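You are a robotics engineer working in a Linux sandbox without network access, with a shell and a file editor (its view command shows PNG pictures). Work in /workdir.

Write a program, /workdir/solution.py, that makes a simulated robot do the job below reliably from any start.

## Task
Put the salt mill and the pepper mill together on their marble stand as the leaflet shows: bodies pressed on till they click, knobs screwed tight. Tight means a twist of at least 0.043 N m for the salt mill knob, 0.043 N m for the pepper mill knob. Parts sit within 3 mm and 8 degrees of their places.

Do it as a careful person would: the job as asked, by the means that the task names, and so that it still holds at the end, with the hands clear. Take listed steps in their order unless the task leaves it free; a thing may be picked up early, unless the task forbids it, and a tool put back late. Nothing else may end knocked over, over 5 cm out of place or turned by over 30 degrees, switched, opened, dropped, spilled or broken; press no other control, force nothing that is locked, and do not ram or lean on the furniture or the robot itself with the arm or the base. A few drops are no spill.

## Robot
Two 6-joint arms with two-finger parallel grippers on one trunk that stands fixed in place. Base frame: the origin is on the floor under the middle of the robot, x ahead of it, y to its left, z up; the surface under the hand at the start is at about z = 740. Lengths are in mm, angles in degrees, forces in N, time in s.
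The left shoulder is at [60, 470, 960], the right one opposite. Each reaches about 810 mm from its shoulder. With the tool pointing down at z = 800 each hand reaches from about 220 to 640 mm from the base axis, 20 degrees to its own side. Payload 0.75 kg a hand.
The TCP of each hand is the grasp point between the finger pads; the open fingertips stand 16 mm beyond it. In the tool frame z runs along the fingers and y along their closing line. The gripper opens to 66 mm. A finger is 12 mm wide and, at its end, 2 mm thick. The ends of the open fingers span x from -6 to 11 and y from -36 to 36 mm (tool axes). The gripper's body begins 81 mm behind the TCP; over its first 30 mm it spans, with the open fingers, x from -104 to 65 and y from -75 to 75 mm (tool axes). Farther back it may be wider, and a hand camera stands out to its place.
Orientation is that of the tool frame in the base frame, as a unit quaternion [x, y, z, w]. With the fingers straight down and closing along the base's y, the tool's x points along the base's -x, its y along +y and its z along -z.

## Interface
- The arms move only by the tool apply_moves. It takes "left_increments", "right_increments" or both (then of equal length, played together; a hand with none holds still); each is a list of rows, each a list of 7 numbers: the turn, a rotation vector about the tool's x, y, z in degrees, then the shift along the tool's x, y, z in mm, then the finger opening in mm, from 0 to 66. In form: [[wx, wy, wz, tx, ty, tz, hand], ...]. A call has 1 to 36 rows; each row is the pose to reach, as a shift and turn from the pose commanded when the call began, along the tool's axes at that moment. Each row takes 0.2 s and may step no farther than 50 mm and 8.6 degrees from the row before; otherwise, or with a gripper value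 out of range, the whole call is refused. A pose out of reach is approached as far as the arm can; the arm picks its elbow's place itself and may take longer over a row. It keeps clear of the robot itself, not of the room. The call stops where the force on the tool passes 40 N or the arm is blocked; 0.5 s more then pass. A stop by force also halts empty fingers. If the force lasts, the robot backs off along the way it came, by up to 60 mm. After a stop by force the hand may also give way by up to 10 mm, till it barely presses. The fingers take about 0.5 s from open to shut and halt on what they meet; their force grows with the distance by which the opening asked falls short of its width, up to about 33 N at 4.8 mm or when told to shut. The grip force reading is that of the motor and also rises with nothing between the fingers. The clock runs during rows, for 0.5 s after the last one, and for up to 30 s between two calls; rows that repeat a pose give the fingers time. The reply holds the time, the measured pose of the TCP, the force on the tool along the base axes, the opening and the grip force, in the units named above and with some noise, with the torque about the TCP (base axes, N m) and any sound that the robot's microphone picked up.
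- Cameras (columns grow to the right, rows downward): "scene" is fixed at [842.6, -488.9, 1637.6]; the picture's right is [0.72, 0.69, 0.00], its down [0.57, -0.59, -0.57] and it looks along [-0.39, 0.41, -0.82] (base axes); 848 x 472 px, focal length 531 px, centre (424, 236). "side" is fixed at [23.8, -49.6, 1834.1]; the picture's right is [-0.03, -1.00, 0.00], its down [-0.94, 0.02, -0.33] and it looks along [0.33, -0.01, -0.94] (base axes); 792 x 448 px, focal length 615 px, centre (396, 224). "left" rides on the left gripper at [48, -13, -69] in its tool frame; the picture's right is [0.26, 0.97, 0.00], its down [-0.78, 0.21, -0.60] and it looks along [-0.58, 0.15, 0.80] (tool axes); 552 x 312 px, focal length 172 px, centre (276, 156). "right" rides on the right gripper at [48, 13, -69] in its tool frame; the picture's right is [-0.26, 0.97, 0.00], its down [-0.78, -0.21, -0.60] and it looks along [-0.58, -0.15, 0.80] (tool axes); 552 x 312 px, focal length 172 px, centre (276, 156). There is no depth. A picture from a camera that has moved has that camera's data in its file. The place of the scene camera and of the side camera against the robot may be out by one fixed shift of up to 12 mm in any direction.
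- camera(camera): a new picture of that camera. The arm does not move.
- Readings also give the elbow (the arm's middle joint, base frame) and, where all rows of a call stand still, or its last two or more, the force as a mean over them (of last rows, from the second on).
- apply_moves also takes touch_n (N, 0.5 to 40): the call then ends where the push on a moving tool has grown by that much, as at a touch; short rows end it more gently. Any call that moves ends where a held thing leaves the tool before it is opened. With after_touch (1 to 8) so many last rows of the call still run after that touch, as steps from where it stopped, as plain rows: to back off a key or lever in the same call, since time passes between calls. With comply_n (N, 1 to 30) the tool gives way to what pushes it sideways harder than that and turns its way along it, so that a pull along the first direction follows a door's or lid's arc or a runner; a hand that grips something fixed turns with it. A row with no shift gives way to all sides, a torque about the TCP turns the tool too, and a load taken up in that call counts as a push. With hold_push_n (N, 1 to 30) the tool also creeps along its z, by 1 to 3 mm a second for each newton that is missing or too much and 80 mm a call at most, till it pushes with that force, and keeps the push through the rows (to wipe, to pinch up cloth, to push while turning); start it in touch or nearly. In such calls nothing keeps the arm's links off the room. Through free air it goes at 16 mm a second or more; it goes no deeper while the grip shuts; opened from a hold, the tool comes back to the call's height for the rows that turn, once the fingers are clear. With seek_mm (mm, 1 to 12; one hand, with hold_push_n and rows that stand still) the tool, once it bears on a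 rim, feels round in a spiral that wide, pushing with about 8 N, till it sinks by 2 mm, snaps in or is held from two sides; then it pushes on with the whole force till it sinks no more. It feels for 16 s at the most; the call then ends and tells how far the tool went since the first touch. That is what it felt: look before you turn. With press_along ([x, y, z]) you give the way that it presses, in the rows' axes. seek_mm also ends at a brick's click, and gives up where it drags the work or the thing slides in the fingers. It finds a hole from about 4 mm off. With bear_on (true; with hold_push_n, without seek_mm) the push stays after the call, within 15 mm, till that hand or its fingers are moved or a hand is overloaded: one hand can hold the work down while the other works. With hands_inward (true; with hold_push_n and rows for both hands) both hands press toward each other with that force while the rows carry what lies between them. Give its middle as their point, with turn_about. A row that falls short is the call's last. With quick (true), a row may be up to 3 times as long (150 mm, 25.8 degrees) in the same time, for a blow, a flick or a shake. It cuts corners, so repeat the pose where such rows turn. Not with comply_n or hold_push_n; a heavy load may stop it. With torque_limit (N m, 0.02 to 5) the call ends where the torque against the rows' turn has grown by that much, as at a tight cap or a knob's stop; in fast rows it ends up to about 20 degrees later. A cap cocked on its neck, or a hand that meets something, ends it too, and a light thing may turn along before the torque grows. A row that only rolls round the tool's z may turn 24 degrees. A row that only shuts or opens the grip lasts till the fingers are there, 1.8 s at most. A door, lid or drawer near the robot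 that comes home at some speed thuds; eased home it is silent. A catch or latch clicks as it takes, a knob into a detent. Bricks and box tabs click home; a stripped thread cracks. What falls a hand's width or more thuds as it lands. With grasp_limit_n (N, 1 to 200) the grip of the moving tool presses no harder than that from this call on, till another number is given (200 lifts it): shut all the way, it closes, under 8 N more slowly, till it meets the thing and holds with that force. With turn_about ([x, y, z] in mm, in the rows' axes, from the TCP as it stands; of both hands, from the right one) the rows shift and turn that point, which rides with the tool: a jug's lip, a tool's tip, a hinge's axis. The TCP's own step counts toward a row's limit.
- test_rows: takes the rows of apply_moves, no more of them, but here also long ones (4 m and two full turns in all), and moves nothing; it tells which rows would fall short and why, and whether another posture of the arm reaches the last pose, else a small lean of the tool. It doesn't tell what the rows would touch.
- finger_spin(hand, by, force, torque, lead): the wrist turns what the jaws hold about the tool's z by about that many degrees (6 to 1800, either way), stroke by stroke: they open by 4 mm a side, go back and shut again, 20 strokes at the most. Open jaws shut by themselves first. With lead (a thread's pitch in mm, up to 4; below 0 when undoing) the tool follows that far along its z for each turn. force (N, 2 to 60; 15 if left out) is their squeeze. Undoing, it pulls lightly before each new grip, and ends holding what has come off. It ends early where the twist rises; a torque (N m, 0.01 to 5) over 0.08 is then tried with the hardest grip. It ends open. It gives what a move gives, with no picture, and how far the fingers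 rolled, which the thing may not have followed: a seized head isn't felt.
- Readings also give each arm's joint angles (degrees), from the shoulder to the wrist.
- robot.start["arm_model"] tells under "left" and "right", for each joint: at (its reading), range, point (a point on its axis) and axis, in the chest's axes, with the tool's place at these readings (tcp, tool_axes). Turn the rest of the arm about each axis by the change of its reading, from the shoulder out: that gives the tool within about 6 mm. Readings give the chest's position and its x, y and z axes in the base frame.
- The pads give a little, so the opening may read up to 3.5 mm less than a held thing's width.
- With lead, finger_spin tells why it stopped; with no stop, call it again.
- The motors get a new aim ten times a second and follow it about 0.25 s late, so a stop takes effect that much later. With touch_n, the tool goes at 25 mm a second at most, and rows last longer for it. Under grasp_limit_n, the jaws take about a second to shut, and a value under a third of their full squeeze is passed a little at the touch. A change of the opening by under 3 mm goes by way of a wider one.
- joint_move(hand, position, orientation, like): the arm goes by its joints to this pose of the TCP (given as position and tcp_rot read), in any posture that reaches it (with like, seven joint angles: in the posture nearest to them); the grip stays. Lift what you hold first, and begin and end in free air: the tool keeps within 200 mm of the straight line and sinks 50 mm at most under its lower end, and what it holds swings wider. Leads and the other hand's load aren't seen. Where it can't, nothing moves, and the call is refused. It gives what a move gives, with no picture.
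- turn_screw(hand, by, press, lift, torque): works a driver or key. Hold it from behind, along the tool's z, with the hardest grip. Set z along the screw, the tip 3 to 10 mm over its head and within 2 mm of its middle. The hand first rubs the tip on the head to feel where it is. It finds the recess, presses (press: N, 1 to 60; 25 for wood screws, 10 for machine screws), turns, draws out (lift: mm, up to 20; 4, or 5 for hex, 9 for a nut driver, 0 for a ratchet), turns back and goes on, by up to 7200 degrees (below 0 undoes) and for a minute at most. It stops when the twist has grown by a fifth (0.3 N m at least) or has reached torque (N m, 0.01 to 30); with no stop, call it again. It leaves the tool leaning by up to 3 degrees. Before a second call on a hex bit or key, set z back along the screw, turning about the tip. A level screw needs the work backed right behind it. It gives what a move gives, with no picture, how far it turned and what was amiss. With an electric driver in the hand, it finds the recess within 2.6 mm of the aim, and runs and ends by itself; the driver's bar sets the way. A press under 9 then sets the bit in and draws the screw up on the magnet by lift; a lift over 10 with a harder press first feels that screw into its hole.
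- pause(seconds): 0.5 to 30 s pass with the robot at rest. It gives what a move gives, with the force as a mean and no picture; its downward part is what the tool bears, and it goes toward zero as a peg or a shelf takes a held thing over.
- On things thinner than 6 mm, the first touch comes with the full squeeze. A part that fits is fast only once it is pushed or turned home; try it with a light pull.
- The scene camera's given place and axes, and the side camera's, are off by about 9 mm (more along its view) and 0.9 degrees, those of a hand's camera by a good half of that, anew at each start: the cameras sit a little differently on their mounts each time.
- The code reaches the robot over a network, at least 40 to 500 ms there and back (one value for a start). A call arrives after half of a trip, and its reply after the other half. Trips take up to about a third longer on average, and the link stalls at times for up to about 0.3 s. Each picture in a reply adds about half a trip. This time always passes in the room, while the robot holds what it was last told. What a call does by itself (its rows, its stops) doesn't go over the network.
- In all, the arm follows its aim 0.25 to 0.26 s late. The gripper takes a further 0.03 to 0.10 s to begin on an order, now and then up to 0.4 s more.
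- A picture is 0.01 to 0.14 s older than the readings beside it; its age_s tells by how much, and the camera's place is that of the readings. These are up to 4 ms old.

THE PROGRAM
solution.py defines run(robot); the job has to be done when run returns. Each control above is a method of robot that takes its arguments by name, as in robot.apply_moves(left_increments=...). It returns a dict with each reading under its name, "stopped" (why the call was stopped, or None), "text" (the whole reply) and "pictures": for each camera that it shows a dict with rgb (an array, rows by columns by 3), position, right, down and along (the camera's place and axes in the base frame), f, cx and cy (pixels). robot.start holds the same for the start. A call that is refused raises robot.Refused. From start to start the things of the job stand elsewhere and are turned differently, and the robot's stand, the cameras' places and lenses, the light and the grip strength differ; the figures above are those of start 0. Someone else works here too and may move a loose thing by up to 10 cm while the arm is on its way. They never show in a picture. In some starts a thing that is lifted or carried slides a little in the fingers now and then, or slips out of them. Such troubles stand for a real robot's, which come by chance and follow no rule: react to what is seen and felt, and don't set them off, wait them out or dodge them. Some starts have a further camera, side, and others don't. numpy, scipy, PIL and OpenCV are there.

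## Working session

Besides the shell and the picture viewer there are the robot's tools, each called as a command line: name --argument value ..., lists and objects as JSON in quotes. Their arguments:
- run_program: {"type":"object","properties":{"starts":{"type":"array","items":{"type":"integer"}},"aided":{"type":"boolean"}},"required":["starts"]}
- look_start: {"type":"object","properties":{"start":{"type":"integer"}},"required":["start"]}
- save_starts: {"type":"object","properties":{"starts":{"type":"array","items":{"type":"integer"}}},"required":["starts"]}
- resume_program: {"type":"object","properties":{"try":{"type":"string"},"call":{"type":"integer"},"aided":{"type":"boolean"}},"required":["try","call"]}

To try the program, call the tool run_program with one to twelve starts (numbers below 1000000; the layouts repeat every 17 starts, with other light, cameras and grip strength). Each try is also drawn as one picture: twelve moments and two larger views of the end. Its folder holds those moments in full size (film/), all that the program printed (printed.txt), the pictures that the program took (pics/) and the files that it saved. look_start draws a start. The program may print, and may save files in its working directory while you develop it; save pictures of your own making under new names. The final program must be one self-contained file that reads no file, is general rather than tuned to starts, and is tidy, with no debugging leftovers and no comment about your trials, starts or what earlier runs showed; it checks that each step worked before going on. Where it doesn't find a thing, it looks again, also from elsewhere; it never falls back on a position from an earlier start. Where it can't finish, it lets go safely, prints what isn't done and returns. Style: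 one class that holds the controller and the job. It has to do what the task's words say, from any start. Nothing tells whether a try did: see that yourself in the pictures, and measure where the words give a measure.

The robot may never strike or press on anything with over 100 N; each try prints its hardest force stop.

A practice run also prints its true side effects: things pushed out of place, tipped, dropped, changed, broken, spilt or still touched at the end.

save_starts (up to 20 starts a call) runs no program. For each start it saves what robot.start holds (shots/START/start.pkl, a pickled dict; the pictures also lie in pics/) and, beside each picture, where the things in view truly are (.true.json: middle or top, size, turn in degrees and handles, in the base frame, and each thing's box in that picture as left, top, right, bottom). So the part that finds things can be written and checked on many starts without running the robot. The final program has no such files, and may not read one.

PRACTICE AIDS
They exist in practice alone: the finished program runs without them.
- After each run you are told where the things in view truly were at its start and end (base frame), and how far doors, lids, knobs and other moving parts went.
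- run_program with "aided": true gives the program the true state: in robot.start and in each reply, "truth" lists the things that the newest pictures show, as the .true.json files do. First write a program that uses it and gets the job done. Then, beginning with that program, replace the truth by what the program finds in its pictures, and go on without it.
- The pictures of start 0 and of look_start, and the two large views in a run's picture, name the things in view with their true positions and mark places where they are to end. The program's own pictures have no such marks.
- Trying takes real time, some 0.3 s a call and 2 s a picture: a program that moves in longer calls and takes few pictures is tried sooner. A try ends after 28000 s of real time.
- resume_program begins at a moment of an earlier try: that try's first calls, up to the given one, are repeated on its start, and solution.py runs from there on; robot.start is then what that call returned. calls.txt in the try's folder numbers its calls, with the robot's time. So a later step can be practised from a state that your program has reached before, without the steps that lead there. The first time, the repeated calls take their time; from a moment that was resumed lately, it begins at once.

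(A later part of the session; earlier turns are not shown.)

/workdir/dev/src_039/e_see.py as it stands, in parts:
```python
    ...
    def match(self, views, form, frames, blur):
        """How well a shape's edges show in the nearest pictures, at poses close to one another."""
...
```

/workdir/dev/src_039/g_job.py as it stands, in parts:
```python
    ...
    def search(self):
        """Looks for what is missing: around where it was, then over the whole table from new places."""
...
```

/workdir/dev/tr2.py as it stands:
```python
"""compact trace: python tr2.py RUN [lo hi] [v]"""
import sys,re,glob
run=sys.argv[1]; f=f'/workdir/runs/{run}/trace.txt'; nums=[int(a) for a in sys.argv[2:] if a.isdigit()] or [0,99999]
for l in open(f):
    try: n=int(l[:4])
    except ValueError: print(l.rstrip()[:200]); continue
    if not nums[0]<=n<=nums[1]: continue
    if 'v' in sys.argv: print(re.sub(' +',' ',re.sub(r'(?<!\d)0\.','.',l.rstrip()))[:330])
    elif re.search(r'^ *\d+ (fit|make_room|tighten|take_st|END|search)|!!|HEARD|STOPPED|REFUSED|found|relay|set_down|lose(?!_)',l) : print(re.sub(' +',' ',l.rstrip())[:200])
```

run_program --starts '[103,105,107,108,109,110,111,113,114,115,116,117]'

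```text
start 103: the program ran to its end; ended at 2437 s after 1750 calls; force stops 0; side effects: none; picture: runs/039_start103/film.png
truly, at the start (base frame, mm): marble mill stand middle [494.0, -21.0, 751.0], turned 23.0 degrees; salt mill foot middle [322.0, 15.0, 749.0], turned -63.0 degrees; salt mill shaft middle [536.0, 273.0, 831.0], turned -90.0 degrees; salt burr ring middle [466.0, 438.0, 749.0], turned -133.0 degrees; mill spring middle [603.0, 246.0, 751.0], turned 81.0 degrees; mill bush middle [309.0, -86.0, 748.0], turned 58.0 degrees; salt mill top middle [462.0, 115.0, 763.0], turned -4.0 degrees; pepper mill foot middle [423.0, -167.0, 761.0], turned -80.0 degrees; pepper mill shaft middle [536.0, -263.0, 831.0], turned -90.0 degrees; pepper burr ring middle [308.0, -221.0, 749.0], turned -178.0 degrees; mill spring middle [478.0, -252.0, 763.0], turned -167.0 degrees; mill bush middle [516.0, -409.0, 754.0], turned 11.0 degrees; pepper mill top middle [463.0, -307.0, 769.0], turned 164.0 degrees; salt mill body middle [366.0, 147.0, 802.0], turned -133.0 degrees; salt mill knob middle [520.0, 431.0, 750.0], turned -77.0 degrees; pepper mill body middle [444.0, -451.0, 790.0], turned -18.0 degrees
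truly, at the end (base frame, mm): marble mill stand middle [494.0, -21.0, 751.0], turned 23.0 degrees; salt mill foot middle [444.0, -36.0, 767.0], turned -82.0 degrees; salt mill shaft middle [444.0, -36.0, 837.0], turned -58.0 degrees; salt burr ring middle [444.0, -36.0, 777.0], turned -123.0 degrees; mill spring middle [444.0, -37.0, 792.0], turned -45.0 degrees; mill bush middle [444.0, -36.0, 871.0], turned 152.0 degrees; salt mill top middle [444.0, -36.0, 888.0], turned 39.0 degrees; pepper mill foot middle [540.0, 4.0, 767.0], turned 37.0 degrees; pepper mill shaft middle [540.0, 4.0, 838.0], turned 40.0 degrees; pepper burr ring middle [540.0, 5.0, 777.0], turned -12.0 degrees; mill bush middle [540.0, 4.0, 871.0], turned 161.0 degrees; pepper mill top middle [540.0, 4.0, 888.0], turned -42.0 degrees; salt mill body middle [444.0, -36.0, 820.0], turned -12.0 degrees; salt mill knob middle [444.0, -36.0, 915.0], turned -54.0 degrees; pepper mill body middle [540.0, 4.0, 820.0], turned 176.0 degrees; pepper mill knob middle [540.0, 4.0, 915.0], turned -9.0 degrees
salt knob's tightening: the salt body has come off its catch.
Both mills are together, their knobs tight.

start 105: the program ran to its end; ended at 3196 s after 2142 calls; force stops 2, the hardest at 40 N; side effects: none; picture: runs/039_start105/film.png
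truly, at the start (base frame, mm): marble mill stand middle [404.0, -59.0, 751.0], turned 179.0 degrees; salt mill foot middle [531.0, 45.0, 749.0], turned -168.0 degrees; salt mill shaft middle [536.0, 223.0, 831.0], turned -90.0 degrees; salt burr ring middle [635.0, 269.0, 749.0], turned -12.0 degrees; mill spring middle [308.0, 41.0, 751.0], turned -85.0 degrees; mill bush middle [408.0, 266.0, 760.0], turned 163.0 degrees; salt mill top middle [322.0, 380.0, 757.0], turned -67.0 degrees; pepper mill foot middle [358.0, -197.0, 761.0], turned 13.0 degrees; pepper mill shaft middle [536.0, -313.0, 831.0], turned -90.0 degrees; pepper burr ring middle [317.0, -352.0, 749.0], turned 87.0 degrees; mill spring middle [544.0, -172.0, 751.0], turned 45.0 degrees; mill bush middle [410.0, 37.0, 748.0], turned 25.0 degrees; pepper mill top middle [403.0, -346.0, 769.0], turned 77.0 degrees; salt mill body middle [550.0, 446.0, 766.0], turned 8.0 degrees; salt mill knob middle [534.0, -51.0, 750.0], turned 8.0 degrees; pepper mill body middle [651.0, -472.0, 766.0], turned 69.0 degrees
truly, at the end (base frame, mm): marble mill stand middle [365.0, -107.0, 751.0], turned 170.0 degrees; salt mill foot middle [415.0, -123.0, 767.0], turned 46.0 degrees; salt mill shaft middle [415.0, -123.0, 837.0], turned -53.0 degrees; salt burr ring middle [416.0, -123.0, 777.0], turned -20.0 degrees; mill spring middle [416.0, -123.0, 792.0], turned -111.0 degrees; mill bush middle [416.0, -123.0, 871.0], turned -162.0 degrees; salt mill top middle [415.0, -123.0, 888.0], turned 136.0 degrees; pepper mill foot middle [313.0, -105.0, 767.0], turned -79.0 degrees; pepper mill shaft middle [313.0, -105.0, 838.0], turned 156.0 degrees; pepper burr ring middle [313.0, -105.0, 777.0], turned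 -146.0 degrees; mill spring middle [313.0, -104.0, 792.0], turned 121.0 degrees; pepper mill top middle [313.0, -105.0, 888.0], turned -14.0 degrees; salt mill body middle [415.0, -123.0, 820.0], turned 123.0 degrees; salt mill knob middle [415.0, -123.0, 915.0], turned -21.0 degrees; pepper mill body middle [313.0, -105.0, 820.0], turned -50.0 degrees; pepper mill knob middle [313.0, -105.0, 915.0], turned 132.0 degrees
salt foot: the stand is not where it was.
salt foot: the foot cannot be brought to its place.
pepper spring: the spring has to be taken another way.
pepper spring: the spring slipped out of the fingers.
salt knob's tightening: the salt body has come off its catch.
pepper knob's tightening: the pepper knob has not gone down.
Both mills are together, their knobs tight.

start 107: the program ran to its end; ended at 2997 s after 1955 calls; force stops 0; side effects: none; picture: runs/039_start107/film.png
truly, at the start (base frame, mm): marble mill stand middle [522.0, 44.0, 751.0], turned 98.0 degrees; salt mill foot middle [395.0, 361.0, 761.0], turned -124.0 degrees; salt mill shaft middle [535.0, 310.0, 831.0], turned -93.0 degrees; salt burr ring middle [382.0, 102.0, 749.0], turned 23.0 degrees; mill spring middle [286.0, 75.0, 751.0], turned 158.0 degrees; mill bush middle [332.0, -7.0, 748.0], turned 55.0 degrees; salt mill top middle [557.0, 372.0, 769.0], turned -100.0 degrees; pepper mill foot middle [458.0, -381.0, 749.0], turned 157.0 degrees; pepper mill shaft middle [536.0, -213.0, 831.0], turned -90.0 degrees; pepper burr ring middle [376.0, -102.0, 761.0], turned 81.0 degrees; mill spring middle [350.0, -262.0, 763.0], turned 15.0 degrees; mill bush middle [430.0, -219.0, 760.0], turned 158.0 degrees; pepper mill top middle [540.0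, -276.0, 769.0], turned -109.0 degrees; salt mill body middle [524.0, 509.0, 790.0], turned -23.0 degrees; salt mill knob middle [288.0, 119.0, 750.0], turned -133.0 degrees; pepper mill body middle [630.0, -200.0, 790.0], turned -177.0 degrees
truly, at the end (base frame, mm): marble mill stand middle [522.0, 44.0, 751.0], turned 99.0 degrees; salt mill foot middle [525.0, -8.0, 767.0], turned -33.0 degrees; salt mill shaft middle [525.0, -8.0, 837.0], turned 131.0 degrees; salt burr ring middle [525.0, -8.0, 777.0], turned 16.0 degrees; mill spring middle [525.0, -8.0, 792.0], turned 94.0 degrees; mill bush middle [525.0, -8.0, 871.0], turned -22.0 degrees; salt mill top middle [525.0, -8.0, 888.0], turned 139.0 degrees; pepper mill foot middle [509.0, 95.0, 767.0], turned 75.0 degrees; pepper mill shaft middle [509.0, 94.0, 837.0], turned -175.0 degrees; pepper burr ring middle [510.0, 95.0, 777.0], turned 132.0 degrees; mill spring middle [509.0, 95.0, 792.0], turned -135.0 degrees; mill bush middle [509.0, 94.0, 871.0], turned 82.0 degrees; pepper mill top middle [509.0, 94.0, 888.0], turned -167.0 degrees; salt mill body middle [525.0, -8.0, 820.0], turned 54.0 degrees; salt mill knob middle [525.0, -8.0, 915.0], turned -15.0 degrees; pepper mill body middle [509.0, 95.0, 820.0], turned 127.0 degrees
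salt foot: the foot does not sit right.
pepper ring: the ring slipped out of the fingers.
Both mills are together, their knobs tight.

start 108: the program ran to its end; ended at 3042 s after 2781 calls; force stops 1, the hardest at 40 N; side effects: none; picture: runs/039_start108/film.png
truly, at the start (base frame, mm): marble mill stand middle [396.0, 6.0, 751.0], turned 113.0 degrees; salt mill foot middle [528.0, 77.0, 749.0], turned -176.0 degrees; salt mill shaft middle [486.0, 273.0, 831.0], turned -90.0 degrees; salt burr ring middle [393.0, 453.0, 749.0], turned -159.0 degrees; mill spring middle [532.0, 209.0, 751.0], turned -94.0 degrees; mill bush middle [360.0, 351.0, 760.0], turned 12.0 degrees; salt mill top middle [569.0, 323.0, 757.0], turned 24.0 degrees; pepper mill foot middle [279.0, -284.0, 760.0], turned -177.0 degrees; pepper mill shaft middle [486.0, -263.0, 831.0], turned -90.0 degrees; pepper burr ring middle [575.0, -287.0, 749.0], turned -66.0 degrees; mill spring middle [511.0, -144.0, 763.0], turned -31.0 degrees; mill bush middle [302.0, -215.0, 760.0], turned -57.0 degrees; pepper mill top middle [367.0, -446.0, 757.0], turned -7.0 degrees; salt mill body middle [252.0, 230.0, 790.0], turned 89.0 degrees; salt mill knob middle [446.0, 275.0, 762.0], turned 52.0 degrees; pepper mill body middle [460.0, -379.0, 802.0], turned 89.0 degrees
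truly, at the end (base frame, mm): marble mill stand middle [397.0, 6.0, 751.0], turned 112.0 degrees; salt mill foot middle [412.0, -44.0, 767.0], turned 123.0 degrees; salt mill shaft middle [412.0, -44.0, 837.0], turned -23.0 degrees; salt burr ring middle [412.0, -43.0, 777.0], turned 49.0 degrees; mill spring middle [411.0, -44.0, 792.0], turned 78.0 degrees; mill bush middle [412.0, -44.0, 871.0], turned -162.0 degrees; salt mill top middle [412.0, -44.0, 888.0], turned 75.0 degrees; pepper mill foot middle [372.0, 53.0, 767.0], turned 72.0 degrees; pepper mill shaft middle [372.0, 53.0, 837.0], turned -167.0 degrees; pepper burr ring middle [372.0, 52.0, 777.0], turned 26.0 degrees; mill bush middle [373.0, 52.0, 871.0], turned 176.0 degrees; pepper mill top middle [373.0, 52.0, 888.0], turned -77.0 degrees; salt mill body middle [412.0, -44.0, 820.0], turned -44.0 degrees; salt mill knob middle [412.0, -44.0, 915.0], turned 140.0 degrees; pepper mill body middle [372.0, 53.0, 820.0], turned -3.0 degrees; pepper mill knob middle [408.0, 36.0, 768.0], turned -173.0 degrees
salt ring: stopped in row 1 (left hand): the force on the tool passed its limit at 40 N (the readings are from after the stop); the commanded pose is now the measured one.
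salt ring: the ring is not where it was.
salt spring: the spring has to be taken another way.
salt bush: the bush does not go on.
pepper knob: the knob is not in its place.
pepper knob: the knob is not in its place.
pepper knob: the knob is not to be found.
pepper knob: the knob is not to be found.
pepper knob: the knob is not to be found.
pepper knob: the knob is not to be found.
pepper knob: the knob is not to be found.
pepper knob: the knob is not to be found.
Not done: pepper knob, pepper knob's tightening.

start 109: the program ran to its end; ended at 2582 s after 1782 calls; force stops 0; side effects: none; picture: runs/039_start109/film.png
truly, at the start (base frame, mm): marble mill stand middle [470.0, 51.0, 751.0], turned -5.0 degrees; salt mill foot middle [476.0, 399.0, 761.0], turned 32.0 degrees; salt mill shaft middle [536.0, 323.0, 831.0], turned -90.0 degrees; salt burr ring middle [323.0, 372.0, 756.0], turned 113.0 degrees; mill spring middle [301.0, 108.0, 751.0], turned -103.0 degrees; mill bush middle [617.0, 377.0, 748.0], turned -14.0 degrees; salt mill top middle [602.0, 446.0, 757.0], turned 99.0 degrees; pepper mill foot middle [567.0, -63.0, 756.0], turned 56.0 degrees; pepper mill shaft middle [536.0, -213.0, 831.0], turned -90.0 degrees; pepper burr ring middle [463.0, -336.0, 761.0], turned -52.0 degrees; mill spring middle [443.0, -31.0, 751.0], turned 158.0 degrees; mill bush middle [357.0, -236.0, 760.0], turned 92.0 degrees; pepper mill top middle [339.0, -311.0, 769.0], turned 158.0 degrees; salt mill body middle [493.0, 503.0, 790.0], turned 166.0 degrees; salt mill knob middle [387.0, -42.0, 750.0], turned -3.0 degrees; pepper mill body middle [543.0, -395.0, 790.0], turned -88.0 degrees
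truly, at the end (base frame, mm): marble mill stand middle [470.0, 53.0, 751.0], turned -4.0 degrees; salt mill foot middle [419.0, 63.0, 767.0], turned -61.0 degrees; salt mill shaft middle [419.0, 63.0, 837.0], turned -102.0 degrees; salt burr ring middle [419.0, 63.0, 777.0], turned -33.0 degrees; mill spring middle [418.0, 62.0, 792.0], turned -118.0 degrees; mill bush middle [419.0, 63.0, 871.0], turned 94.0 degrees; salt mill top middle [419.0, 63.0, 888.0], turned -94.0 degrees; pepper mill foot middle [523.0, 56.0, 767.0], turned 29.0 degrees; pepper mill shaft middle [523.0, 57.0, 837.0], turned 32.0 degrees; pepper burr ring middle [523.0, 56.0, 777.0], turned 105.0 degrees; mill spring middle [522.0, 57.0, 792.0], turned 103.0 degrees; mill bush middle [523.0, 56.0, 871.0], turned 82.0 degrees; pepper mill top middle [523.0, 56.0, 888.0], turned -50.0 degrees; salt mill body middle [419.0, 63.0, 820.0], turned -115.0 degrees; salt mill knob middle [419.0, 63.0, 915.0], turned -26.0 degrees; pepper mill body middle [523.0, 56.0, 820.0], turned 66.0 degrees
Both mills are together, their knobs tight.

start 110: the program ran to its end; ended at 954 s after 927 calls; force stops 4, the hardest at 40 N; side effects: salt mill body is still touched; picture: runs/039_start110/film.png
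truly, at the start (base frame, mm): marble mill stand middle [504.0, 103.0, 751.0], turned -90.0 degrees; salt mill foot middle [412.0, 550.0, 749.0], turned -149.0 degrees; salt mill shaft middle [532.0, 374.0, 831.0], turned -92.0 degrees; salt burr ring middle [528.0, 247.0, 761.0], turned 61.0 degrees; mill spring middle [490.0, 347.0, 763.0], turned 26.0 degrees; mill bush middle [313.0, 223.0, 748.0], turned 158.0 degrees; salt mill top middle [346.0, 428.0, 769.0], turned 8.0 degrees; pepper mill foot middle [337.0, -332.0, 749.0], turned -174.0 degrees; pepper mill shaft middle [536.0, -163.0, 831.0], turned -90.0 degrees; pepper burr ring middle [403.0, 41.0, 749.0], turned 179.0 degrees; mill spring middle [594.0, -142.0, 751.0], turned -141.0 degrees; mill bush middle [414.0, -337.0, 748.0], turned -14.0 degrees; pepper mill top middle [572.0, -74.0, 769.0], turned 129.0 degrees; salt mill body middle [493.0, 458.0, 802.0], turned -121.0 degrees; salt mill knob middle [287.0, 139.0, 750.0], turned -3.0 degrees; pepper mill body middle [548.0, -295.0, 802.0], turned 25.0 degrees
truly, at the end (base frame, mm): marble mill stand middle [504.0, 103.0, 751.0], turned -90.0 degrees; salt mill foot middle [510.0, 156.0, 767.0], turned 4.0 degrees; salt mill shaft middle [510.0, 156.0, 837.0], turned 153.0 degrees; salt burr ring middle [510.0, 156.0, 777.0], turned -162.0 degrees; mill spring middle [494.0, 220.0, 751.0], turned 156.0 degrees; mill bush middle [313.0, 223.0, 748.0], turned 158.0 degrees; salt mill top middle [346.0, 428.0, 769.0], turned 8.0 degrees; pepper mill foot middle [511.0, 52.0, 767.0], turned 28.0 degrees; pepper mill shaft middle [511.0, 51.0, 837.0], turned -14.0 degrees; pepper burr ring middle [511.0, 52.0, 777.0], turned 169.0 degrees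; mill spring middle [510.0, 51.0, 792.0], turned -78.0 degrees; mill bush middle [414.0, -337.0, 748.0], turned -14.0 degrees; pepper mill top middle [572.0, -74.0, 769.0], turned 129.0 degrees; salt mill body middle [567.0, 217.0, 1099.0], turned 85.0 degrees; salt mill knob middle [287.0, 139.0, 750.0], turned -3.0 degrees; pepper mill body middle [548.0, -295.0, 802.0], turned 25.0 degrees
salt foot: the foot slipped out of the fingers.
salt body: stopped in row 1 (left hand): the force on the tool passed its limit at 40 N (the readings are from after the stop) (hand on the other arm); the commanded pose is now the measured one.
salt body: it found no way there; nothing moved.
salt body: it found no way there; nothing moved.
salt body: it found no way there; nothing moved.
salt body: it found no way there; nothing moved.
salt body: it found no way there; nothing moved.
salt body: it found no way there; nothing moved.
salt body: it found no way there; nothing moved.
pepper body: it found no way there; nothing moved.
pepper body: it found no way there; nothing moved.
pepper body: it found no way there; nothing moved.
pepper body: it found no way there; nothing moved.
pepper body: it found no way there; nothing moved.
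pepper body: it found no way there; nothing moved.
pepper body: it found no way there; nothing moved.
pepper body: it found no way there; nothing moved.
Clearing the hands: it found no way there; nothing moved.
Clearing the hands: it found no way there; nothing moved.
Clearing the hands: it found no way there; nothing moved.
Not done: salt body, pepper body, salt bush, pepper bush, salt top, pepper top, salt knob, salt knob's tightening, pepper knob, pepper knob's tightening.

start 111: the program ran to its end; ended at 2942 s after 1946 calls; force stops 0; side effects: none; picture: runs/039_start111/film.png
truly, at the start (base frame, mm): marble mill stand middle [507.0, 41.0, 751.0], turned -88.0 degrees; salt mill foot middle [312.0, 275.0, 757.0], turned -178.0 degrees; salt mill shaft middle [531.0, 326.0, 831.0], turned -93.0 degrees; salt burr ring middle [322.0, 418.0, 756.0], turned 73.0 degrees; mill spring middle [406.0, 39.0, 751.0], turned 125.0 degrees; mill bush middle [319.0, 80.0, 748.0], turned 85.0 degrees; salt mill top middle [441.0, 407.0, 769.0], turned -26.0 degrees; pepper mill foot middle [428.0, -147.0, 761.0], turned 119.0 degrees; pepper mill shaft middle [542.0, -226.0, 831.0], turned -84.0 degrees; pepper burr ring middle [392.0, -38.0, 749.0], turned 123.0 degrees; mill spring middle [289.0, -127.0, 751.0], turned 97.0 degrees; mill bush middle [516.0, -383.0, 748.0], turned -16.0 degrees; pepper mill top middle [364.0, -410.0, 757.0], turned 107.0 degrees; salt mill body middle [562.0, 440.0, 802.0], turned 35.0 degrees; salt mill knob middle [589.0, 48.0, 750.0], turned 144.0 degrees; pepper mill body middle [455.0, -237.0, 802.0], turned -74.0 degrees
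truly, at the end (base frame, mm): marble mill stand middle [506.0, 41.0, 751.0], turned -88.0 degrees; salt mill foot middle [511.0, 93.0, 767.0], turned -9.0 degrees; salt mill shaft middle [511.0, 93.0, 837.0], turned -46.0 degrees; salt burr ring middle [512.0, 93.0, 777.0], turned -109.0 degrees; mill spring middle [512.0, 94.0, 792.0], turned -4.0 degrees; mill bush middle [511.0, 93.0, 871.0], turned -34.0 degrees; salt mill top middle [511.0, 93.0, 888.0], turned 52.0 degrees; pepper mill foot middle [514.0, -10.0, 767.0], turned -120.0 degrees; pepper mill shaft middle [514.0, -10.0, 837.0], turned -111.0 degrees; pepper burr ring middle [514.0, -10.0, 777.0], turned 112.0 degrees; mill spring middle [514.0, -9.0, 792.0], turned -28.0 degrees; mill bush middle [514.0, -10.0, 871.0], turned -51.0 degrees; pepper mill top middle [514.0, -10.0, 888.0], turned -105.0 degrees; salt mill body middle [511.0, 93.0, 820.0], turned 67.0 degrees; salt mill knob middle [511.0, 93.0, 915.0], turned 129.0 degrees; pepper mill body middle [514.0, -10.0, 820.0], turned -141.0 degrees
Both mills are together, their knobs tight.

start 113: the program ran to its end; ended at 2832 s after 1757 calls; force stops 0; side effects: none; picture: runs/039_start113/film.png
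truly, at the start (base frame, mm): marble mill stand middle [395.0, 55.0, 751.0], turned -41.0 degrees; salt mill foot middle [309.0, 219.0, 761.0], turned 61.0 degrees; salt mill shaft middle [486.0, 323.0, 831.0], turned -90.0 degrees; salt burr ring middle [286.0, 296.0, 761.0], turned 92.0 degrees; mill spring middle [416.0, 456.0, 763.0], turned -10.0 degrees; mill bush middle [272.0, 428.0, 754.0], turned -55.0 degrees; salt mill top middle [408.0, 299.0, 769.0], turned 102.0 degrees; pepper mill foot middle [428.0, -224.0, 761.0], turned -11.0 degrees; pepper mill shaft middle [486.0, -213.0, 831.0], turned -90.0 degrees; pepper burr ring middle [352.0, -342.0, 761.0], turned 161.0 degrees; mill spring middle [402.0, -366.0, 746.0], turned -15.0 degrees; mill bush middle [502.0, -105.0, 760.0], turned 85.0 degrees; pepper mill top middle [284.0, -357.0, 763.0], turned 59.0 degrees; salt mill body middle [580.0, 359.0, 790.0], turned -61.0 degrees; salt mill knob middle [332.0, 406.0, 762.0], turned -57.0 degrees; pepper mill body middle [578.0, -276.0, 790.0], turned -170.0 degrees
truly, at the end (base frame, mm): marble mill stand middle [395.0, 55.0, 751.0], turned -41.0 degrees; salt mill foot middle [361.0, 94.0, 767.0], turned 64.0 degrees; salt mill shaft middle [361.0, 94.0, 837.0], turned -112.0 degrees; salt burr ring middle [361.0, 94.0, 777.0], turned 81.0 degrees; mill bush middle [361.0, 94.0, 871.0], turned -10.0 degrees; salt mill top middle [361.0, 94.0, 888.0], turned 166.0 degrees; pepper mill foot middle [439.0, 25.0, 767.0], turned 119.0 degrees; pepper mill shaft middle [439.0, 26.0, 837.0], turned -127.0 degrees; pepper burr ring middle [439.0, 25.0, 777.0], turned 112.0 degrees; mill spring middle [440.0, 25.0, 792.0], turned 72.0 degrees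; mill bush middle [439.0, 25.0, 871.0], turned 82.0 degrees; pepper mill top middle [439.0, 26.0, 888.0], turned -120.0 degrees; salt mill body middle [361.0, 94.0, 820.0], turned -85.0 degrees; salt mill knob middle [361.0, 94.0, 915.0], turned 58.0 degrees; pepper mill body middle [439.0, 25.0, 820.0], turned 143.0 degrees; pepper mill knob middle [439.0, 26.0, 915.0], turned -170.0 degrees
pepper knob's tightening: the pepper body has come off its catch.
Both mills are together, their knobs tight.

start 114: the program ran to its end; ended at 3139 s after 2052 calls; force stops 0; side effects: none; picture: runs/039_start114/film.png
truly, at the start (base frame, mm): marble mill stand middle [419.0, 0.0, 751.0], turned 168.0 degrees; salt mill foot middle [326.0, 351.0, 761.0], turned -5.0 degrees; salt mill shaft middle [478.0, 220.0, 831.0], turned -91.0 degrees; salt burr ring middle [536.0, 206.0, 749.0], turned 14.0 degrees; mill spring middle [276.0, -68.0, 751.0], turned -69.0 degrees; mill bush middle [316.0, 178.0, 760.0], turned -141.0 degrees; salt mill top middle [417.0, 338.0, 769.0], turned 106.0 degrees; pepper mill foot middle [433.0, -181.0, 761.0], turned 37.0 degrees; pepper mill shaft middle [486.0, -313.0, 831.0], turned -90.0 degrees; pepper burr ring middle [491.0, -379.0, 761.0], turned 51.0 degrees; mill spring middle [482.0, -440.0, 763.0], turned -70.0 degrees; mill bush middle [276.0, -166.0, 750.0], turned 95.0 degrees; pepper mill top middle [315.0, -430.0, 769.0], turned -124.0 degrees; salt mill body middle [606.0, 342.0, 766.0], turned 178.0 degrees; salt mill knob middle [384.0, -111.0, 750.0], turned 94.0 degrees; pepper mill body middle [570.0, -368.0, 790.0], turned -40.0 degrees
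truly, at the end (base frame, mm): marble mill stand middle [419.0, 0.0, 751.0], turned 168.0 degrees; salt mill foot middle [469.0, -17.0, 767.0], turned 154.0 degrees; salt mill shaft middle [468.0, -17.0, 837.0], turned 125.0 degrees; salt burr ring middle [469.0, -17.0, 777.0], turned -68.0 degrees; mill spring middle [468.0, -17.0, 792.0], turned -152.0 degrees; mill bush middle [469.0, -17.0, 871.0], turned 15.0 degrees; salt mill top middle [468.0, -17.0, 888.0], turned -46.0 degrees; pepper mill foot middle [367.0, 5.0, 767.0], turned -170.0 degrees; pepper burr ring middle [367.0, 4.0, 777.0], turned 125.0 degrees; mill spring middle [367.0, 4.0, 792.0], turned 136.0 degrees; mill bush middle [367.0, 4.0, 871.0], turned 17.0 degrees; pepper mill top middle [367.0, 4.0, 888.0], turned 52.0 degrees; salt mill body middle [469.0, -17.0, 820.0], turned -104.0 degrees; salt mill knob middle [468.0, -17.0, 915.0], turned 9.0 degrees; pepper mill body middle [367.0, 5.0, 820.0], turned 31.0 degrees; pepper mill knob middle [367.0, 4.0, 915.0], turned -112.0 degrees
pepper ring: the ring is not where it was.
salt body: the body is not where it was.
salt knob's tightening: the salt body has come off its catch.
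pepper knob's tightening: the pepper body has come off its catch.
pepper knob's tightening: the pepper body has come off its catch.
Both mills are together, their knobs tight.

start 115: the program ran to its end; ended at 2671 s after 2073 calls; force stops 1, the hardest at 40 N; side effects: none; picture: runs/039_start115/film.png
truly, at the start (base frame, mm): marble mill stand middle [494.0, -40.0, 751.0], turned -80.0 degrees; salt mill foot middle [349.0, 387.0, 749.0], turned -4.0 degrees; salt mill shaft middle [536.0, 223.0, 831.0], turned -90.0 degrees; salt burr ring middle [371.0, -17.0, 749.0], turned 120.0 degrees; mill spring middle [448.0, 166.0, 763.0], turned 51.0 degrees; mill bush middle [478.0, 385.0, 748.0], turned -180.0 degrees; salt mill top middle [544.0, 380.0, 763.0], turned -17.0 degrees; pepper mill foot middle [456.0, -218.0, 761.0], turned -97.0 degrees; pepper mill shaft middle [536.0, -313.0, 831.0], turned -90.0 degrees; pepper burr ring middle [438.0, -287.0, 761.0], turned 158.0 degrees; mill spring middle [602.0, -408.0, 751.0], turned 94.0 degrees; mill bush middle [323.0, -97.0, 748.0], turned 75.0 degrees; pepper mill top middle [388.0, -469.0, 763.0], turned 26.0 degrees; salt mill body middle [625.0, 248.0, 790.0], turned -69.0 degrees; salt mill knob middle [301.0, 104.0, 750.0], turned -25.0 degrees; pepper mill body middle [532.0, -499.0, 790.0], turned -69.0 degrees
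truly, at the end (base frame, mm): marble mill stand middle [494.0, -40.0, 751.0], turned -80.0 degrees; salt mill foot middle [492.0, 12.0, 767.0], turned -154.0 degrees; salt mill shaft middle [492.0, 12.0, 837.0], turned -154.0 degrees; mill spring middle [492.0, 11.0, 792.0], turned -36.0 degrees; mill bush middle [492.0, 12.0, 871.0], turned -130.0 degrees; salt mill top middle [492.0, 12.0, 888.0], turned -146.0 degrees; pepper mill foot middle [509.0, -90.0, 767.0], turned 52.0 degrees; pepper mill shaft middle [509.0, -90.0, 837.0], turned 131.0 degrees; pepper burr ring middle [509.0, -90.0, 777.0], turned 122.0 degrees; mill spring middle [509.0, -90.0, 792.0], turned 140.0 degrees; mill bush middle [509.0, -90.0, 871.0], turned -129.0 degrees; pepper mill top middle [509.0, -90.0, 888.0], turned 43.0 degrees; salt mill body middle [492.0, 12.0, 820.0], turned -130.0 degrees; salt mill knob middle [492.0, 12.0, 915.0], turned 114.0 degrees; pepper mill body middle [509.0, -90.0, 820.0], turned -11.0 degrees; pepper mill knob middle [509.0, -90.0, 915.0], turned 99.0 degrees
pepper ring: the ring is not in its place.
pepper top: the top slipped out of the fingers.
Both mills are together, their knobs tight.

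start 116: the program ran to its end; ended at 3309 s after 3141 calls; force stops 2, the hardest at 40 N; side effects: pepper mill knob on the floor; picture: runs/039_start116/film.png
truly, at the start (base frame, mm): marble mill stand middle [497.0, 112.0, 751.0], turned -92.0 degrees; salt mill foot middle [342.0, 182.0, 749.0], turned -51.0 degrees; salt mill shaft middle [536.0, 373.0, 831.0], turned -90.0 degrees; salt burr ring middle [588.0, 202.0, 749.0], turned -164.0 degrees; mill spring middle [355.0, 321.0, 763.0], turned -7.0 degrees; mill bush middle [567.0, 302.0, 760.0], turned -61.0 degrees; salt mill top middle [587.0, 532.0, 757.0], turned -103.0 degrees; pepper mill foot middle [321.0, 67.0, 749.0], turned -16.0 degrees; pepper mill shaft middle [536.0, -163.0, 831.0], turned -90.0 degrees; pepper burr ring middle [585.0, -60.0, 756.0], turned 41.0 degrees; mill spring middle [314.0, -184.0, 751.0], turned -77.0 degrees; mill bush middle [302.0, -113.0, 748.0], turned -4.0 degrees; pepper mill top middle [451.0, -121.0, 769.0], turned 162.0 degrees; salt mill body middle [416.0, 554.0, 790.0], turned -77.0 degrees; salt mill knob middle [335.0, 245.0, 762.0], turned -173.0 degrees; pepper mill body middle [473.0, -287.0, 802.0], turned -54.0 degrees
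truly, at the end (base frame, mm): marble mill stand middle [497.0, 112.0, 751.0], turned -92.0 degrees; salt mill foot middle [505.0, 161.0, 770.0], turned -176.0 degrees; salt mill shaft middle [505.0, 168.0, 840.0], turned 115.0 degrees; salt burr ring middle [505.0, 162.0, 780.0], turned -159.0 degrees; mill bush middle [504.0, 172.0, 873.0], turned -10.0 degrees; salt mill top middle [303.0, -19.0, 757.0], turned -37.0 degrees; pepper mill foot middle [501.0, 60.0, 767.0], turned 33.0 degrees; pepper mill shaft middle [502.0, 61.0, 838.0], turned -148.0 degrees; pepper burr ring middle [502.0, 60.0, 777.0], turned 35.0 degrees; mill spring middle [501.0, 61.0, 792.0], turned 148.0 degrees; mill bush middle [502.0, 60.0, 871.0], turned 21.0 degrees; pepper mill top middle [502.0, 61.0, 888.0], turned 118.0 degrees; salt mill body middle [505.0, 167.0, 823.0], turned 11.0 degrees; salt mill knob middle [335.0, 245.0, 762.0], turned -173.0 degrees; pepper mill body middle [501.0, 60.0, 820.0], turned 78.0 degrees; pepper mill knob middle [155.0, -295.0, 10.0], turned 176.0 degrees
pepper body: the body is not where it was.
salt top: the top slipped out of the fingers.
salt top: the top slipped out of the fingers.
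salt top: the top does not go on.
salt top: the top does not go on.
salt top: the top is not where it was.
salt top: the top is not where it was.
salt top: the top does not go on.
salt top: it found no way there; nothing moved.
pepper knob: the knob is not in its place.
pepper knob: the knob slipped out of the fingers.
pepper knob: the knob is not in its place.
pepper knob: the knob is not to be found.
pepper knob: the knob is not to be found.
pepper knob: the knob is not to be found.
pepper knob: the knob is not to be found.
pepper knob: the knob is not to be found.
Not done: salt top, salt knob, salt knob's tightening, pepper knob, pepper knob's tightening.

start 117: the program ran to its end; ended at 4537 s after 4181 calls; force stops 0; side effects: none; picture: runs/039_start117/film.png
truly, at the start (base frame, mm): marble mill stand middle [372.0, -37.0, 751.0], turned -60.0 degrees; salt mill foot middle [303.0, 257.0, 749.0], turned -177.0 degrees; salt mill shaft middle [536.0, 223.0, 831.0], turned -90.0 degrees; salt burr ring middle [422.0, 378.0, 749.0], turned -115.0 degrees; mill spring middle [355.0, 146.0, 763.0], turned -166.0 degrees; mill bush middle [562.0, -72.0, 748.0], turned 87.0 degrees; salt mill top middle [429.0, 298.0, 769.0], turned -105.0 degrees; pepper mill foot middle [432.0, -322.0, 761.0], turned 89.0 degrees; pepper mill shaft middle [536.0, -313.0, 831.0], turned -90.0 degrees; pepper burr ring middle [602.0, -315.0, 749.0], turned -89.0 degrees; mill spring middle [586.0, -373.0, 751.0], turned 98.0 degrees; mill bush middle [544.0, -459.0, 754.0], turned 150.0 degrees; pepper mill top middle [455.0, -404.0, 769.0], turned -138.0 degrees; salt mill body middle [318.0, 411.0, 766.0], turned 27.0 degrees; salt mill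 knob middle [534.0, 378.0, 750.0], turned 107.0 degrees; pepper mill body middle [327.0, -523.0, 766.0], turned -14.0 degrees
truly, at the end (base frame, mm): marble mill stand middle [372.0, -37.0, 751.0], turned -59.0 degrees; salt mill foot middle [350.0, 10.0, 767.0], turned -47.0 degrees; salt mill shaft middle [344.0, 5.0, 838.0], turned -122.0 degrees; salt burr ring middle [350.0, 10.0, 777.0], turned -104.0 degrees; mill spring middle [347.0, 8.0, 793.0], turned 10.0 degrees; mill bush middle [482.0, 25.0, 748.0], turned -133.0 degrees; salt mill top middle [429.0, 298.0, 769.0], turned -105.0 degrees; pepper mill foot middle [403.0, -78.0, 767.0], turned -113.0 degrees; pepper mill shaft middle [405.0, -86.0, 838.0], turned -10.0 degrees; pepper burr ring middle [403.0, -79.0, 777.0], turned 18.0 degrees; mill spring middle [403.0, -82.0, 793.0], turned -28.0 degrees; mill bush middle [443.0, -19.0, 748.0], turned 171.0 degrees; pepper mill top middle [467.0, -408.0, 769.0], turned -135.0 degrees; salt mill body middle [338.0, -1.0, 835.0], turned -32.0 degrees; salt mill knob middle [534.0, 378.0, 750.0], turned 107.0 degrees; pepper mill body middle [409.0, -95.0, 835.0], turned 9.0 degrees
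pepper foot: the foot is not where it was.
pepper spring: the spring cannot be put down as it is held.
salt bush: the bush does not go on.
salt bush: the bush does not go on.
salt bush: the bush does not go on.
salt bush: the bush does not go on.
salt bush: the bush does not go on.
salt bush: the bush does not sit right.
salt bush: the bush is not where it was.
salt bush: the bush cannot be brought to its place.
pepper bush: the bush does not go on.
pepper bush: the bush does not go on.
pepper bush: the wrist cannot follow a straight line here.
pepper bush: the bush does not go on.
pepper bush: the wrist cannot follow a straight line here.
pepper bush: the bush does not sit right.
pepper bush: the bush is not between the fingers.
pepper bush: the bush cannot be brought to its place.
Not done: salt bush, pepper bush, salt top, pepper top, salt knob, salt knob's tightening, pepper knob, pepper knob's tightening.
```

```bash
cd /workdir/dev; grep -h END /workdir/runs/039*/trace.txt | tr '\n' ';'; echo; python tr2.py 039_start117 | cut -c1-110 | head -42
```

```text
1748 END t2437 r4879 c241 m343;2138 END t3196 r5506 c396 m421;1952 END t2997 r5485 c268 m322;2779 END t3042 r4646 c388 m408;1778 END t2582 r4864 c234 m423; 871 END t950 r2045 c162 m312;1943 END t2942 r5470 c264 m365;1753 END t2832 r5297 c260 m391;2052 END t3139 r5959 c394 m347;2072 END t2670 r5264 c293 m356;3133 END t3308 r4579 c668 m354;4176 END t4537 r7140 c680 m390;
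 4 take_stock [t7 r182 c1]
 100 found Ssha0.32 Psha0.39 Pfoo0.59 Sfoo0.37 Ptop0.58 Stop0.27 Sbus0.38 Pbus0.23/35 Pbod0.47/91 Sbod0.22/90 
 167 lose Stop
 167 lose Pbush
 167 lose Pbody
 167 lose Sbody
 167 lose Sknob
 167 lose Pspring
 167 lose Sspring
 167 found Stop0.27 Pbus0.33/35 Pbod0.41/90 Sbod0.18/90 Skno0.30 Sspr0.35 Pspr0.34 missing []
 184 lose Stop
 184 lose Pbush
 184 lose Pbody
 184 lose Sbody
 184 lose Sknob
 184 found Stop0.31 Pbus0.32/35 Pbod0.42/90 Sbod0.17/87 Skno0.31 missing []
 184 fit foot salt [t343 r586 c93]
 227 fit foot pepper [t419 r665 c97]
 232 lose Pfoot
 232 !! the foot is not where it was
 237 fit foot pepper [t438 r689 c100]
 282 found Pfoo0.59 missing []
 337 fit shaft salt [t552 r820 c107]
 381 fit shaft pepper [t607 r880 c112]
 437 fit ring salt [t671 r960 c118]
 494 fit ring pepper [t748 r1074 c125]
 552 fit spring salt [t820 r1169 c131]
 569 REFUSED joint_move it found no way there; nothing moved
 611 fit spring pepper [t899 r1263 c139]
 627 !! the spring cannot be put down as it is held
 629 set_down right [t927 r1306 c144]
 629 !! the spring cannot be put down as it is held
 629 set_down right [t927 r1306 c144]
 641 fit spring pepper [t945 r1326 c144]
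 703 fit body salt [t1023 r1428 c155]
 840 fit body pepper [t1164 r1766 c175]
1101 fit bush salt [t1413 r2360 c220]
1118 REFUSED joint_move it found no way there; nothing moved
1118 REFUSED joint_move it found no way there; nothing moved
1120 REFUSED joint_move it found no way there; nothing moved
1398 !! the bush does not go on
1405 set_down right [t1676 r2972 c257]
```

View /workdir/runs/039_start117/film.png

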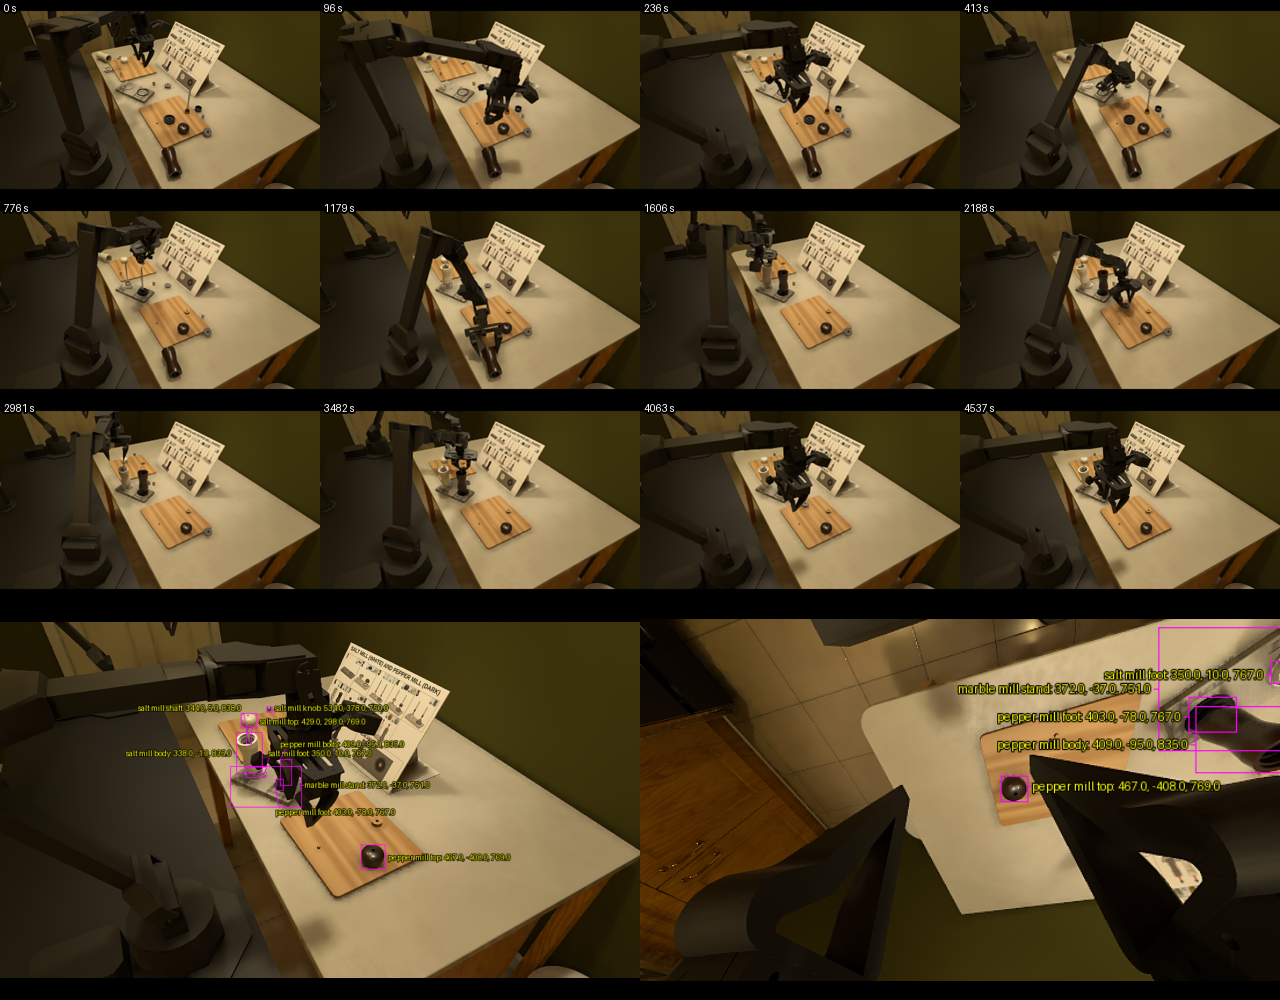

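```bash
cd /workdir/dev; export OMP_NUM_THREADS=1 OPENBLAS_NUM_THREADS=1; python tr2.py 039_start117 100 184 v | grep -i "bod" | cut -c1-200; python tr2.py 039_start117 703 760 v | cut -c1-250; python tr2.py 039_start117 828 860 v | cut -c1-250
```

```text
 100 found Ssha.32 Psha.39 Pfoo.59 Sfoo.37 Ptop.58 Stop.27 Sbus.38 Pbus.23/35 Pbod.47/91 Sbod.22/90 Pkno.33 Skno.28 Prin.48 Srin.44 Pspr.26 Sspr.28 missing []
 119 close_looks Pbody 40
 122 . r:Ptop.57 r:Pfoo.59 r:Pbod.54 => Pbody [ 321.8 -522.6 767.1] l91
 126 . r:Ptop.73 r:Pfoo.43 r:Pbod.63 => Pbody [ 321.7 -522.5 767.1] l91
 128 close_looks Sbody 40
 131 . l:Srin.78 l:Sfoo.37 l:Sbod.44 => Sbody [318.8 408.2 767.8] l90
 134 . l:Srin.46 l:Sbod.45 => Sbody [318.9 408.1 767.7] l90
 167 lose Pbody
 167 lose Sbody
 167 found Stop.27 Pbus.33/35 Pbod.41/90 Sbod.18/90 Skno.30 Sspr.35 Pspr.34 missing []
 167 close_looks Pbody 40
 170 . r:Ptop.45 r:Pfoo.75 r:Pbod.30 => Pbody [ 322.5 -522.8 766.4] l90
 174 . r:Ptop.73 r:Pfoo.48 r:Pbod.26 => Pbody [ 322.6 -522.8 766.4] l90
 176 close_looks Sbody 40
 179 . l:Srin.77 l:Sfoo.32 l:Sbod.25 => Sbody [319.2 406.7 764.9] l91
 182 . l:Srin.47 l:Sbod.16 => Sbody [319.2 406.7 765. ] l91
 184 lose Pbody
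 184 lose Sbody
 184 found Stop.31 Pbus.32/35 Pbod.42/90 Sbod.17/87 Skno.31 missing []
 703 fit body salt [t1023 r1428 c155]
 703 fell_into_place body salt [t1023 r1428 c155]
 703 . plan l t50 o64 c1.1
 703 pick Sbody [t1023 r1430 c156]
 715 . l:Sbod.15 l:Sbod.27 l:Sbod.23 w53.4
 718 . l:Sbod.08
 718 insert left Sbody [t1042 r1448 c157]
 721 . view
 727 . l:Sbod.12 l:Sbod.12 RECAP.00
 728 . r:stan.40 r:Sfoo.54 r:Ssha.79 r:Srin.66 r:Sspr.26 r:Sbod.41 => [1.56 1.65] h183.1 l2.2
 730 . >175.0:171.4(1.4,F3) l:Sbod.10 l:Sbod.11 RECAP.00
 731 . r:stan.40 r:Sfoo.50 r:Ssha.77 r:Srin.72 r:Sspr.22 r:Sbod.35 => [.02 .94] h169.5 l.6
 732 . >166.0:164.5(.4,F4)
 732 thread Sbody 157 shaft 5
 734 . >161.0:160.5(.3,F3) l:Sbod.17 l:Sbod.10 RECAP.00
 735 . r:stan.39 r:Sfoo.56 r:Ssha.78 r:Srin.70 r:Sspr.23 r:Sbod.36 => [ .9 -.03] h161.8 l.3
 738 . >157.6:157.0(.5,F3) >153.3:152.9(.7,F3) >149.0:149.4(1.1,F3)
 738 lower Sbody shaft 29.50
 749 . >138.4:138.4(1.2,F4) >127.4:127.6(1.3,F3) >116.4:116.4(1.6,F4) >105.4:105.6(1.5,F4) >94.4:94.6(.6,F3) >83.5:83.9(1.5,F3) >72.5:72.5(1.4,F4) >61.5:61.3(.8,F4) >50.5:51.1(.8,F3) >39.5:40.6(1.1,F3) >28.5:29.1(.9,F4)
 749 thread Sbody 21.50 foot 1
 751 . >25.5:29.1(.5,F6) l:stan.52 l:Ssha.32 l:Sbod.23 l:Sbod.15 RECAP.00
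 752 . r:stan.38 r:Sfoo.30 r:Ssha.44 r:Sbod.27 r:Sbod.32 RECAP.00
 752 . => [ .64 -.68] h29.0 l.9
 754 . >25.5:28.8(2.9,F9) l:stan.51 l:Ssha.31 l:Sbod.23 l:Sbod.19 RECAP.00
 755 . r:stan.39 r:Sfoo.34 r:Ssha.41 r:Sbod.28 r:Sbod.31 RECAP.00
 755 . => [ .21 -.73] h28.7 l.7
 757 . >25.5:28.7(1.1,F9) l:stan.55 l:Ssha.30 l:Sbod.30 l:Sbod.11 RECAP.00
 758 . r:stan.40 r:Sfoo.33 r:Ssha.46 r:Sbod.25 r:Sbod.33 RECAP.00
 758 . => [ .14 -.12] h28.4 l.6
 831 inspect Sbody
 833 . l:stan.46 l:Ssha.32 l:Sbod.10 r:stan.37 r:Sfoo.35 r:Ssha.31 r:Sbod.24 => [ 1.09 -.56] h11.1 l.7
 835 . l:stan.46 l:Ssha.33 l:Sbod.11 r:stan.36 r:Sfoo.27 r:Ssha.30 r:Sbod.25 => [ 1.14 -.45] h11.1 l.7
 840 fit body pepper [t1164 r1766 c175]
 840 fell_into_place body pepper [t1164 r1766 c175]
 840 . plan r t50 o64 c1.2
 840 pick Pbody [t1164 r1768 c176]
 853 . r:Pbod.20 r:Pbod.31 r:Pbod.30 w53.4
 856 . r:Pbod.47
 856 insert right Pbody [t1183 r1787 c176]
 859 . view
```

```bash
cd /workdir/dev; export OMP_NUM_THREADS=1 OPENBLAS_NUM_THREADS=1; python tr2.py 039_start117 812 831 v | cut -c1-250; cat > t53.py <<'E'
import glob,re,collections,numpy as np
W=collections.defaultdict(list); S=[]
for f in sorted(glob.glob('/workdir/runs/03[6-9]*/trace.txt')+glob.glob('/workdir/runs/04*/trace.txt')):
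    run=f.split('/')[-2]; run=run[2]+':'+run[9:]; k=None; cur=None
    for l in open(f):
        m=re.match(r' *\d+ +pick [SP](\w+)',l)
        if m: k=m[1]
        m=re.search(r' w(\d+\.\d)',l)
        if m and k: W[k].append((float(m[1]),run)); k=None
        if re.match(r' *\d+ +insert \w+ [SP]body',l): cur=[run]
        elif cur is not None:
            if 'HEARD' in l: cur.append(l.split()[-1][0])
            if ' press ' in l: cur.append('P')
            if '!!' in l: cur.append('!')
            if re.match(r' *\d+ +(inspect|!!)',l): S.append(cur[0]+'='+''.join(cur[1:])); cur=None
for k,w in W.items(): w.sort(); print(k,len(w),np.median([x[0] for x in w]),w[:4],w[-7:])
print(' '.join(S))
E
python t53.py
```

```text
 813 . >25.5:27.2(2.1,F12) l:stan.51 l:Ssha.33 l:Sbod.13 l:Sbod.06 RECAP.00
 814 . r:stan.38 r:Sfoo.27 r:Ssha.42 r:Sbod.41 => [ .88 -2.33] h27.4 l.9
 816 . >25.5:27.4(2.4,F10) l:stan.52 l:Ssha.40 l:Sbod.10 l:Sbod.10 RECAP.00
 817 . r:stan.38 r:Sfoo.27 r:Ssha.45 r:Sbod.37 => [ 1.24 -2.5 ] h27.6 l1.0
 822 . >24.1:27.4(2.6,F12) >20.5:25.0(1.8,F13) >17.0:20.9(1.2,F13) >13.5:16.9(1.5,F14) l:stan.49 l:Ssha.31 l:Sbod.04 l:Sbod.04 RECAP.00
 823 . r:stan.38 r:Sfoo.41 r:Ssha.41 r:Sbod.15 r:Sbod.33 RECAP.00
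 823 . => [-.52 -1.7 ] h16.9 l.6
 823 lower Sbody foot 12
 824 . >11.0:16.4(2.4,F16)
 824 press left salt
 831 inspect Sbody
bush 74 36.8 [(36.5, '9:108'), (36.6, '6:13'), (36.6, '8:39'), (36.6, '8:41')] [(37.0, '9:117'), (37.0, '9:117'), (37.0, '9:117'), (37.1, '8:37'), (37.1, '8:42'), (37.1, '9:114'), (37.3, '6:8')]
foot 85 53.0 [(52.8, '7:3'), (52.8, '8:49'), (52.8, '9:103'), (52.8, '9:109')] [(53.2, '9:113'), (53.3, '6:2'), (53.3, '7:2'), (53.3, '7:2'), (53.3, '9:108'), (53.3, '9:116'), (53.4, '8:39')]
shaft 66 5.1 [(4.8, '8:48'), (4.8, '9:105'), (4.8, '9:110'), (4.9, '7:3')] [(7.3, '9:111'), (7.3, '9:113'), (7.4, '6:13'), (7.4, '7:11'), (7.4, '8:47'), (7.4, '9:108'), (7.5, '9:115')]
ring 67 33.0 [(32.7, '7:3'), (32.7, '8:48'), (32.8, '6:2'), (32.8, '6:2')] [(33.1, '9:114'), (33.2, '6:8'), (33.2, '7:10'), (33.2, '8:47'), (33.2, '9:110'), (33.2, '9:117'), (33.3, '9:111')]
spring 64 12.149999999999999 [(11.7, '8:37'), (11.8, '6:13'), (11.8, '8:34'), (11.8, '8:34')] [(12.8, '8:37'), (12.8, '8:40'), (12.8, '8:40'), (12.8, '8:42'), (12.9, '8:43'), (12.9, '8:48'), (22.0, '7:2')]
body 66 49.9 [(49.6, '8:35'), (49.6, '9:114'), (49.7, '6:2'), (49.7, '7:2')] [(50.2, '6:8'), (50.2, '7:10'), (50.2, '8:37'), (50.2, '8:42'), (50.2, '8:49'), (53.4, '9:117'), (53.4, '9:117')]
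top 68 50.4 [(50.2, '6:10'), (50.2, '9:103'), (50.2, '9:108'), (50.2, '9:116')] [(50.6, '9:108'), (50.6, '9:115'), (50.6, '9:115'), (50.7, '9:111'), (50.7, '9:116'), (50.7, '9:116'), (50.7, '9:116')]
knob 64 16.1 [(15.8, '7:2'), (15.8, '7:2'), (15.8, '8:39'), (15.9, '7:8')] [(16.2, '9:111'), (16.2, '9:111'), (16.2, '9:114'), (16.2, '9:114'), (16.3, '8:49'), (18.6, '8:48'), (18.7, '9:108')]
6:10=Ps 6:13=s 6:13=Ps 6:2=s 6:8=Ps 6:8=Ps 7:10=s 7:10=Ps 7:11=s 7:11=P! 7:2=s 7:2=s 7:4=Ps 7:4=Ps 7:8=Ps 8:34=Ps 8:34=Ps 8:35=Ps 8:37=s 8:37=Ps 8:39=Ps 8:39=Ps 8:40=Ps 8:40=Ps 8:41=Ps 8:41=Ps 8:42=Ps 8:42=Ps 8:43=Ps 8:43=Ps 8:47=Ps 8:47=Ps 8:48=Ps 8:48=Ps 8:49=Ps 8:49=Ps 9:103=Ps 9:103=Ps 9:105=Ps 9:105=Ps 9:107=s 9:107=Ps 9:108=s 9:108=Ps 9:109=Ps 9:109=Ps 9:110=! 9:111=Ps 9:111=Ps 9:113=Ps 9:113=Ps 9:114=Ps 9:114=P 9:115=Ps 9:115=Ps 9:116=Ps 9:116=Ps 9:117=P 9:117=P
```

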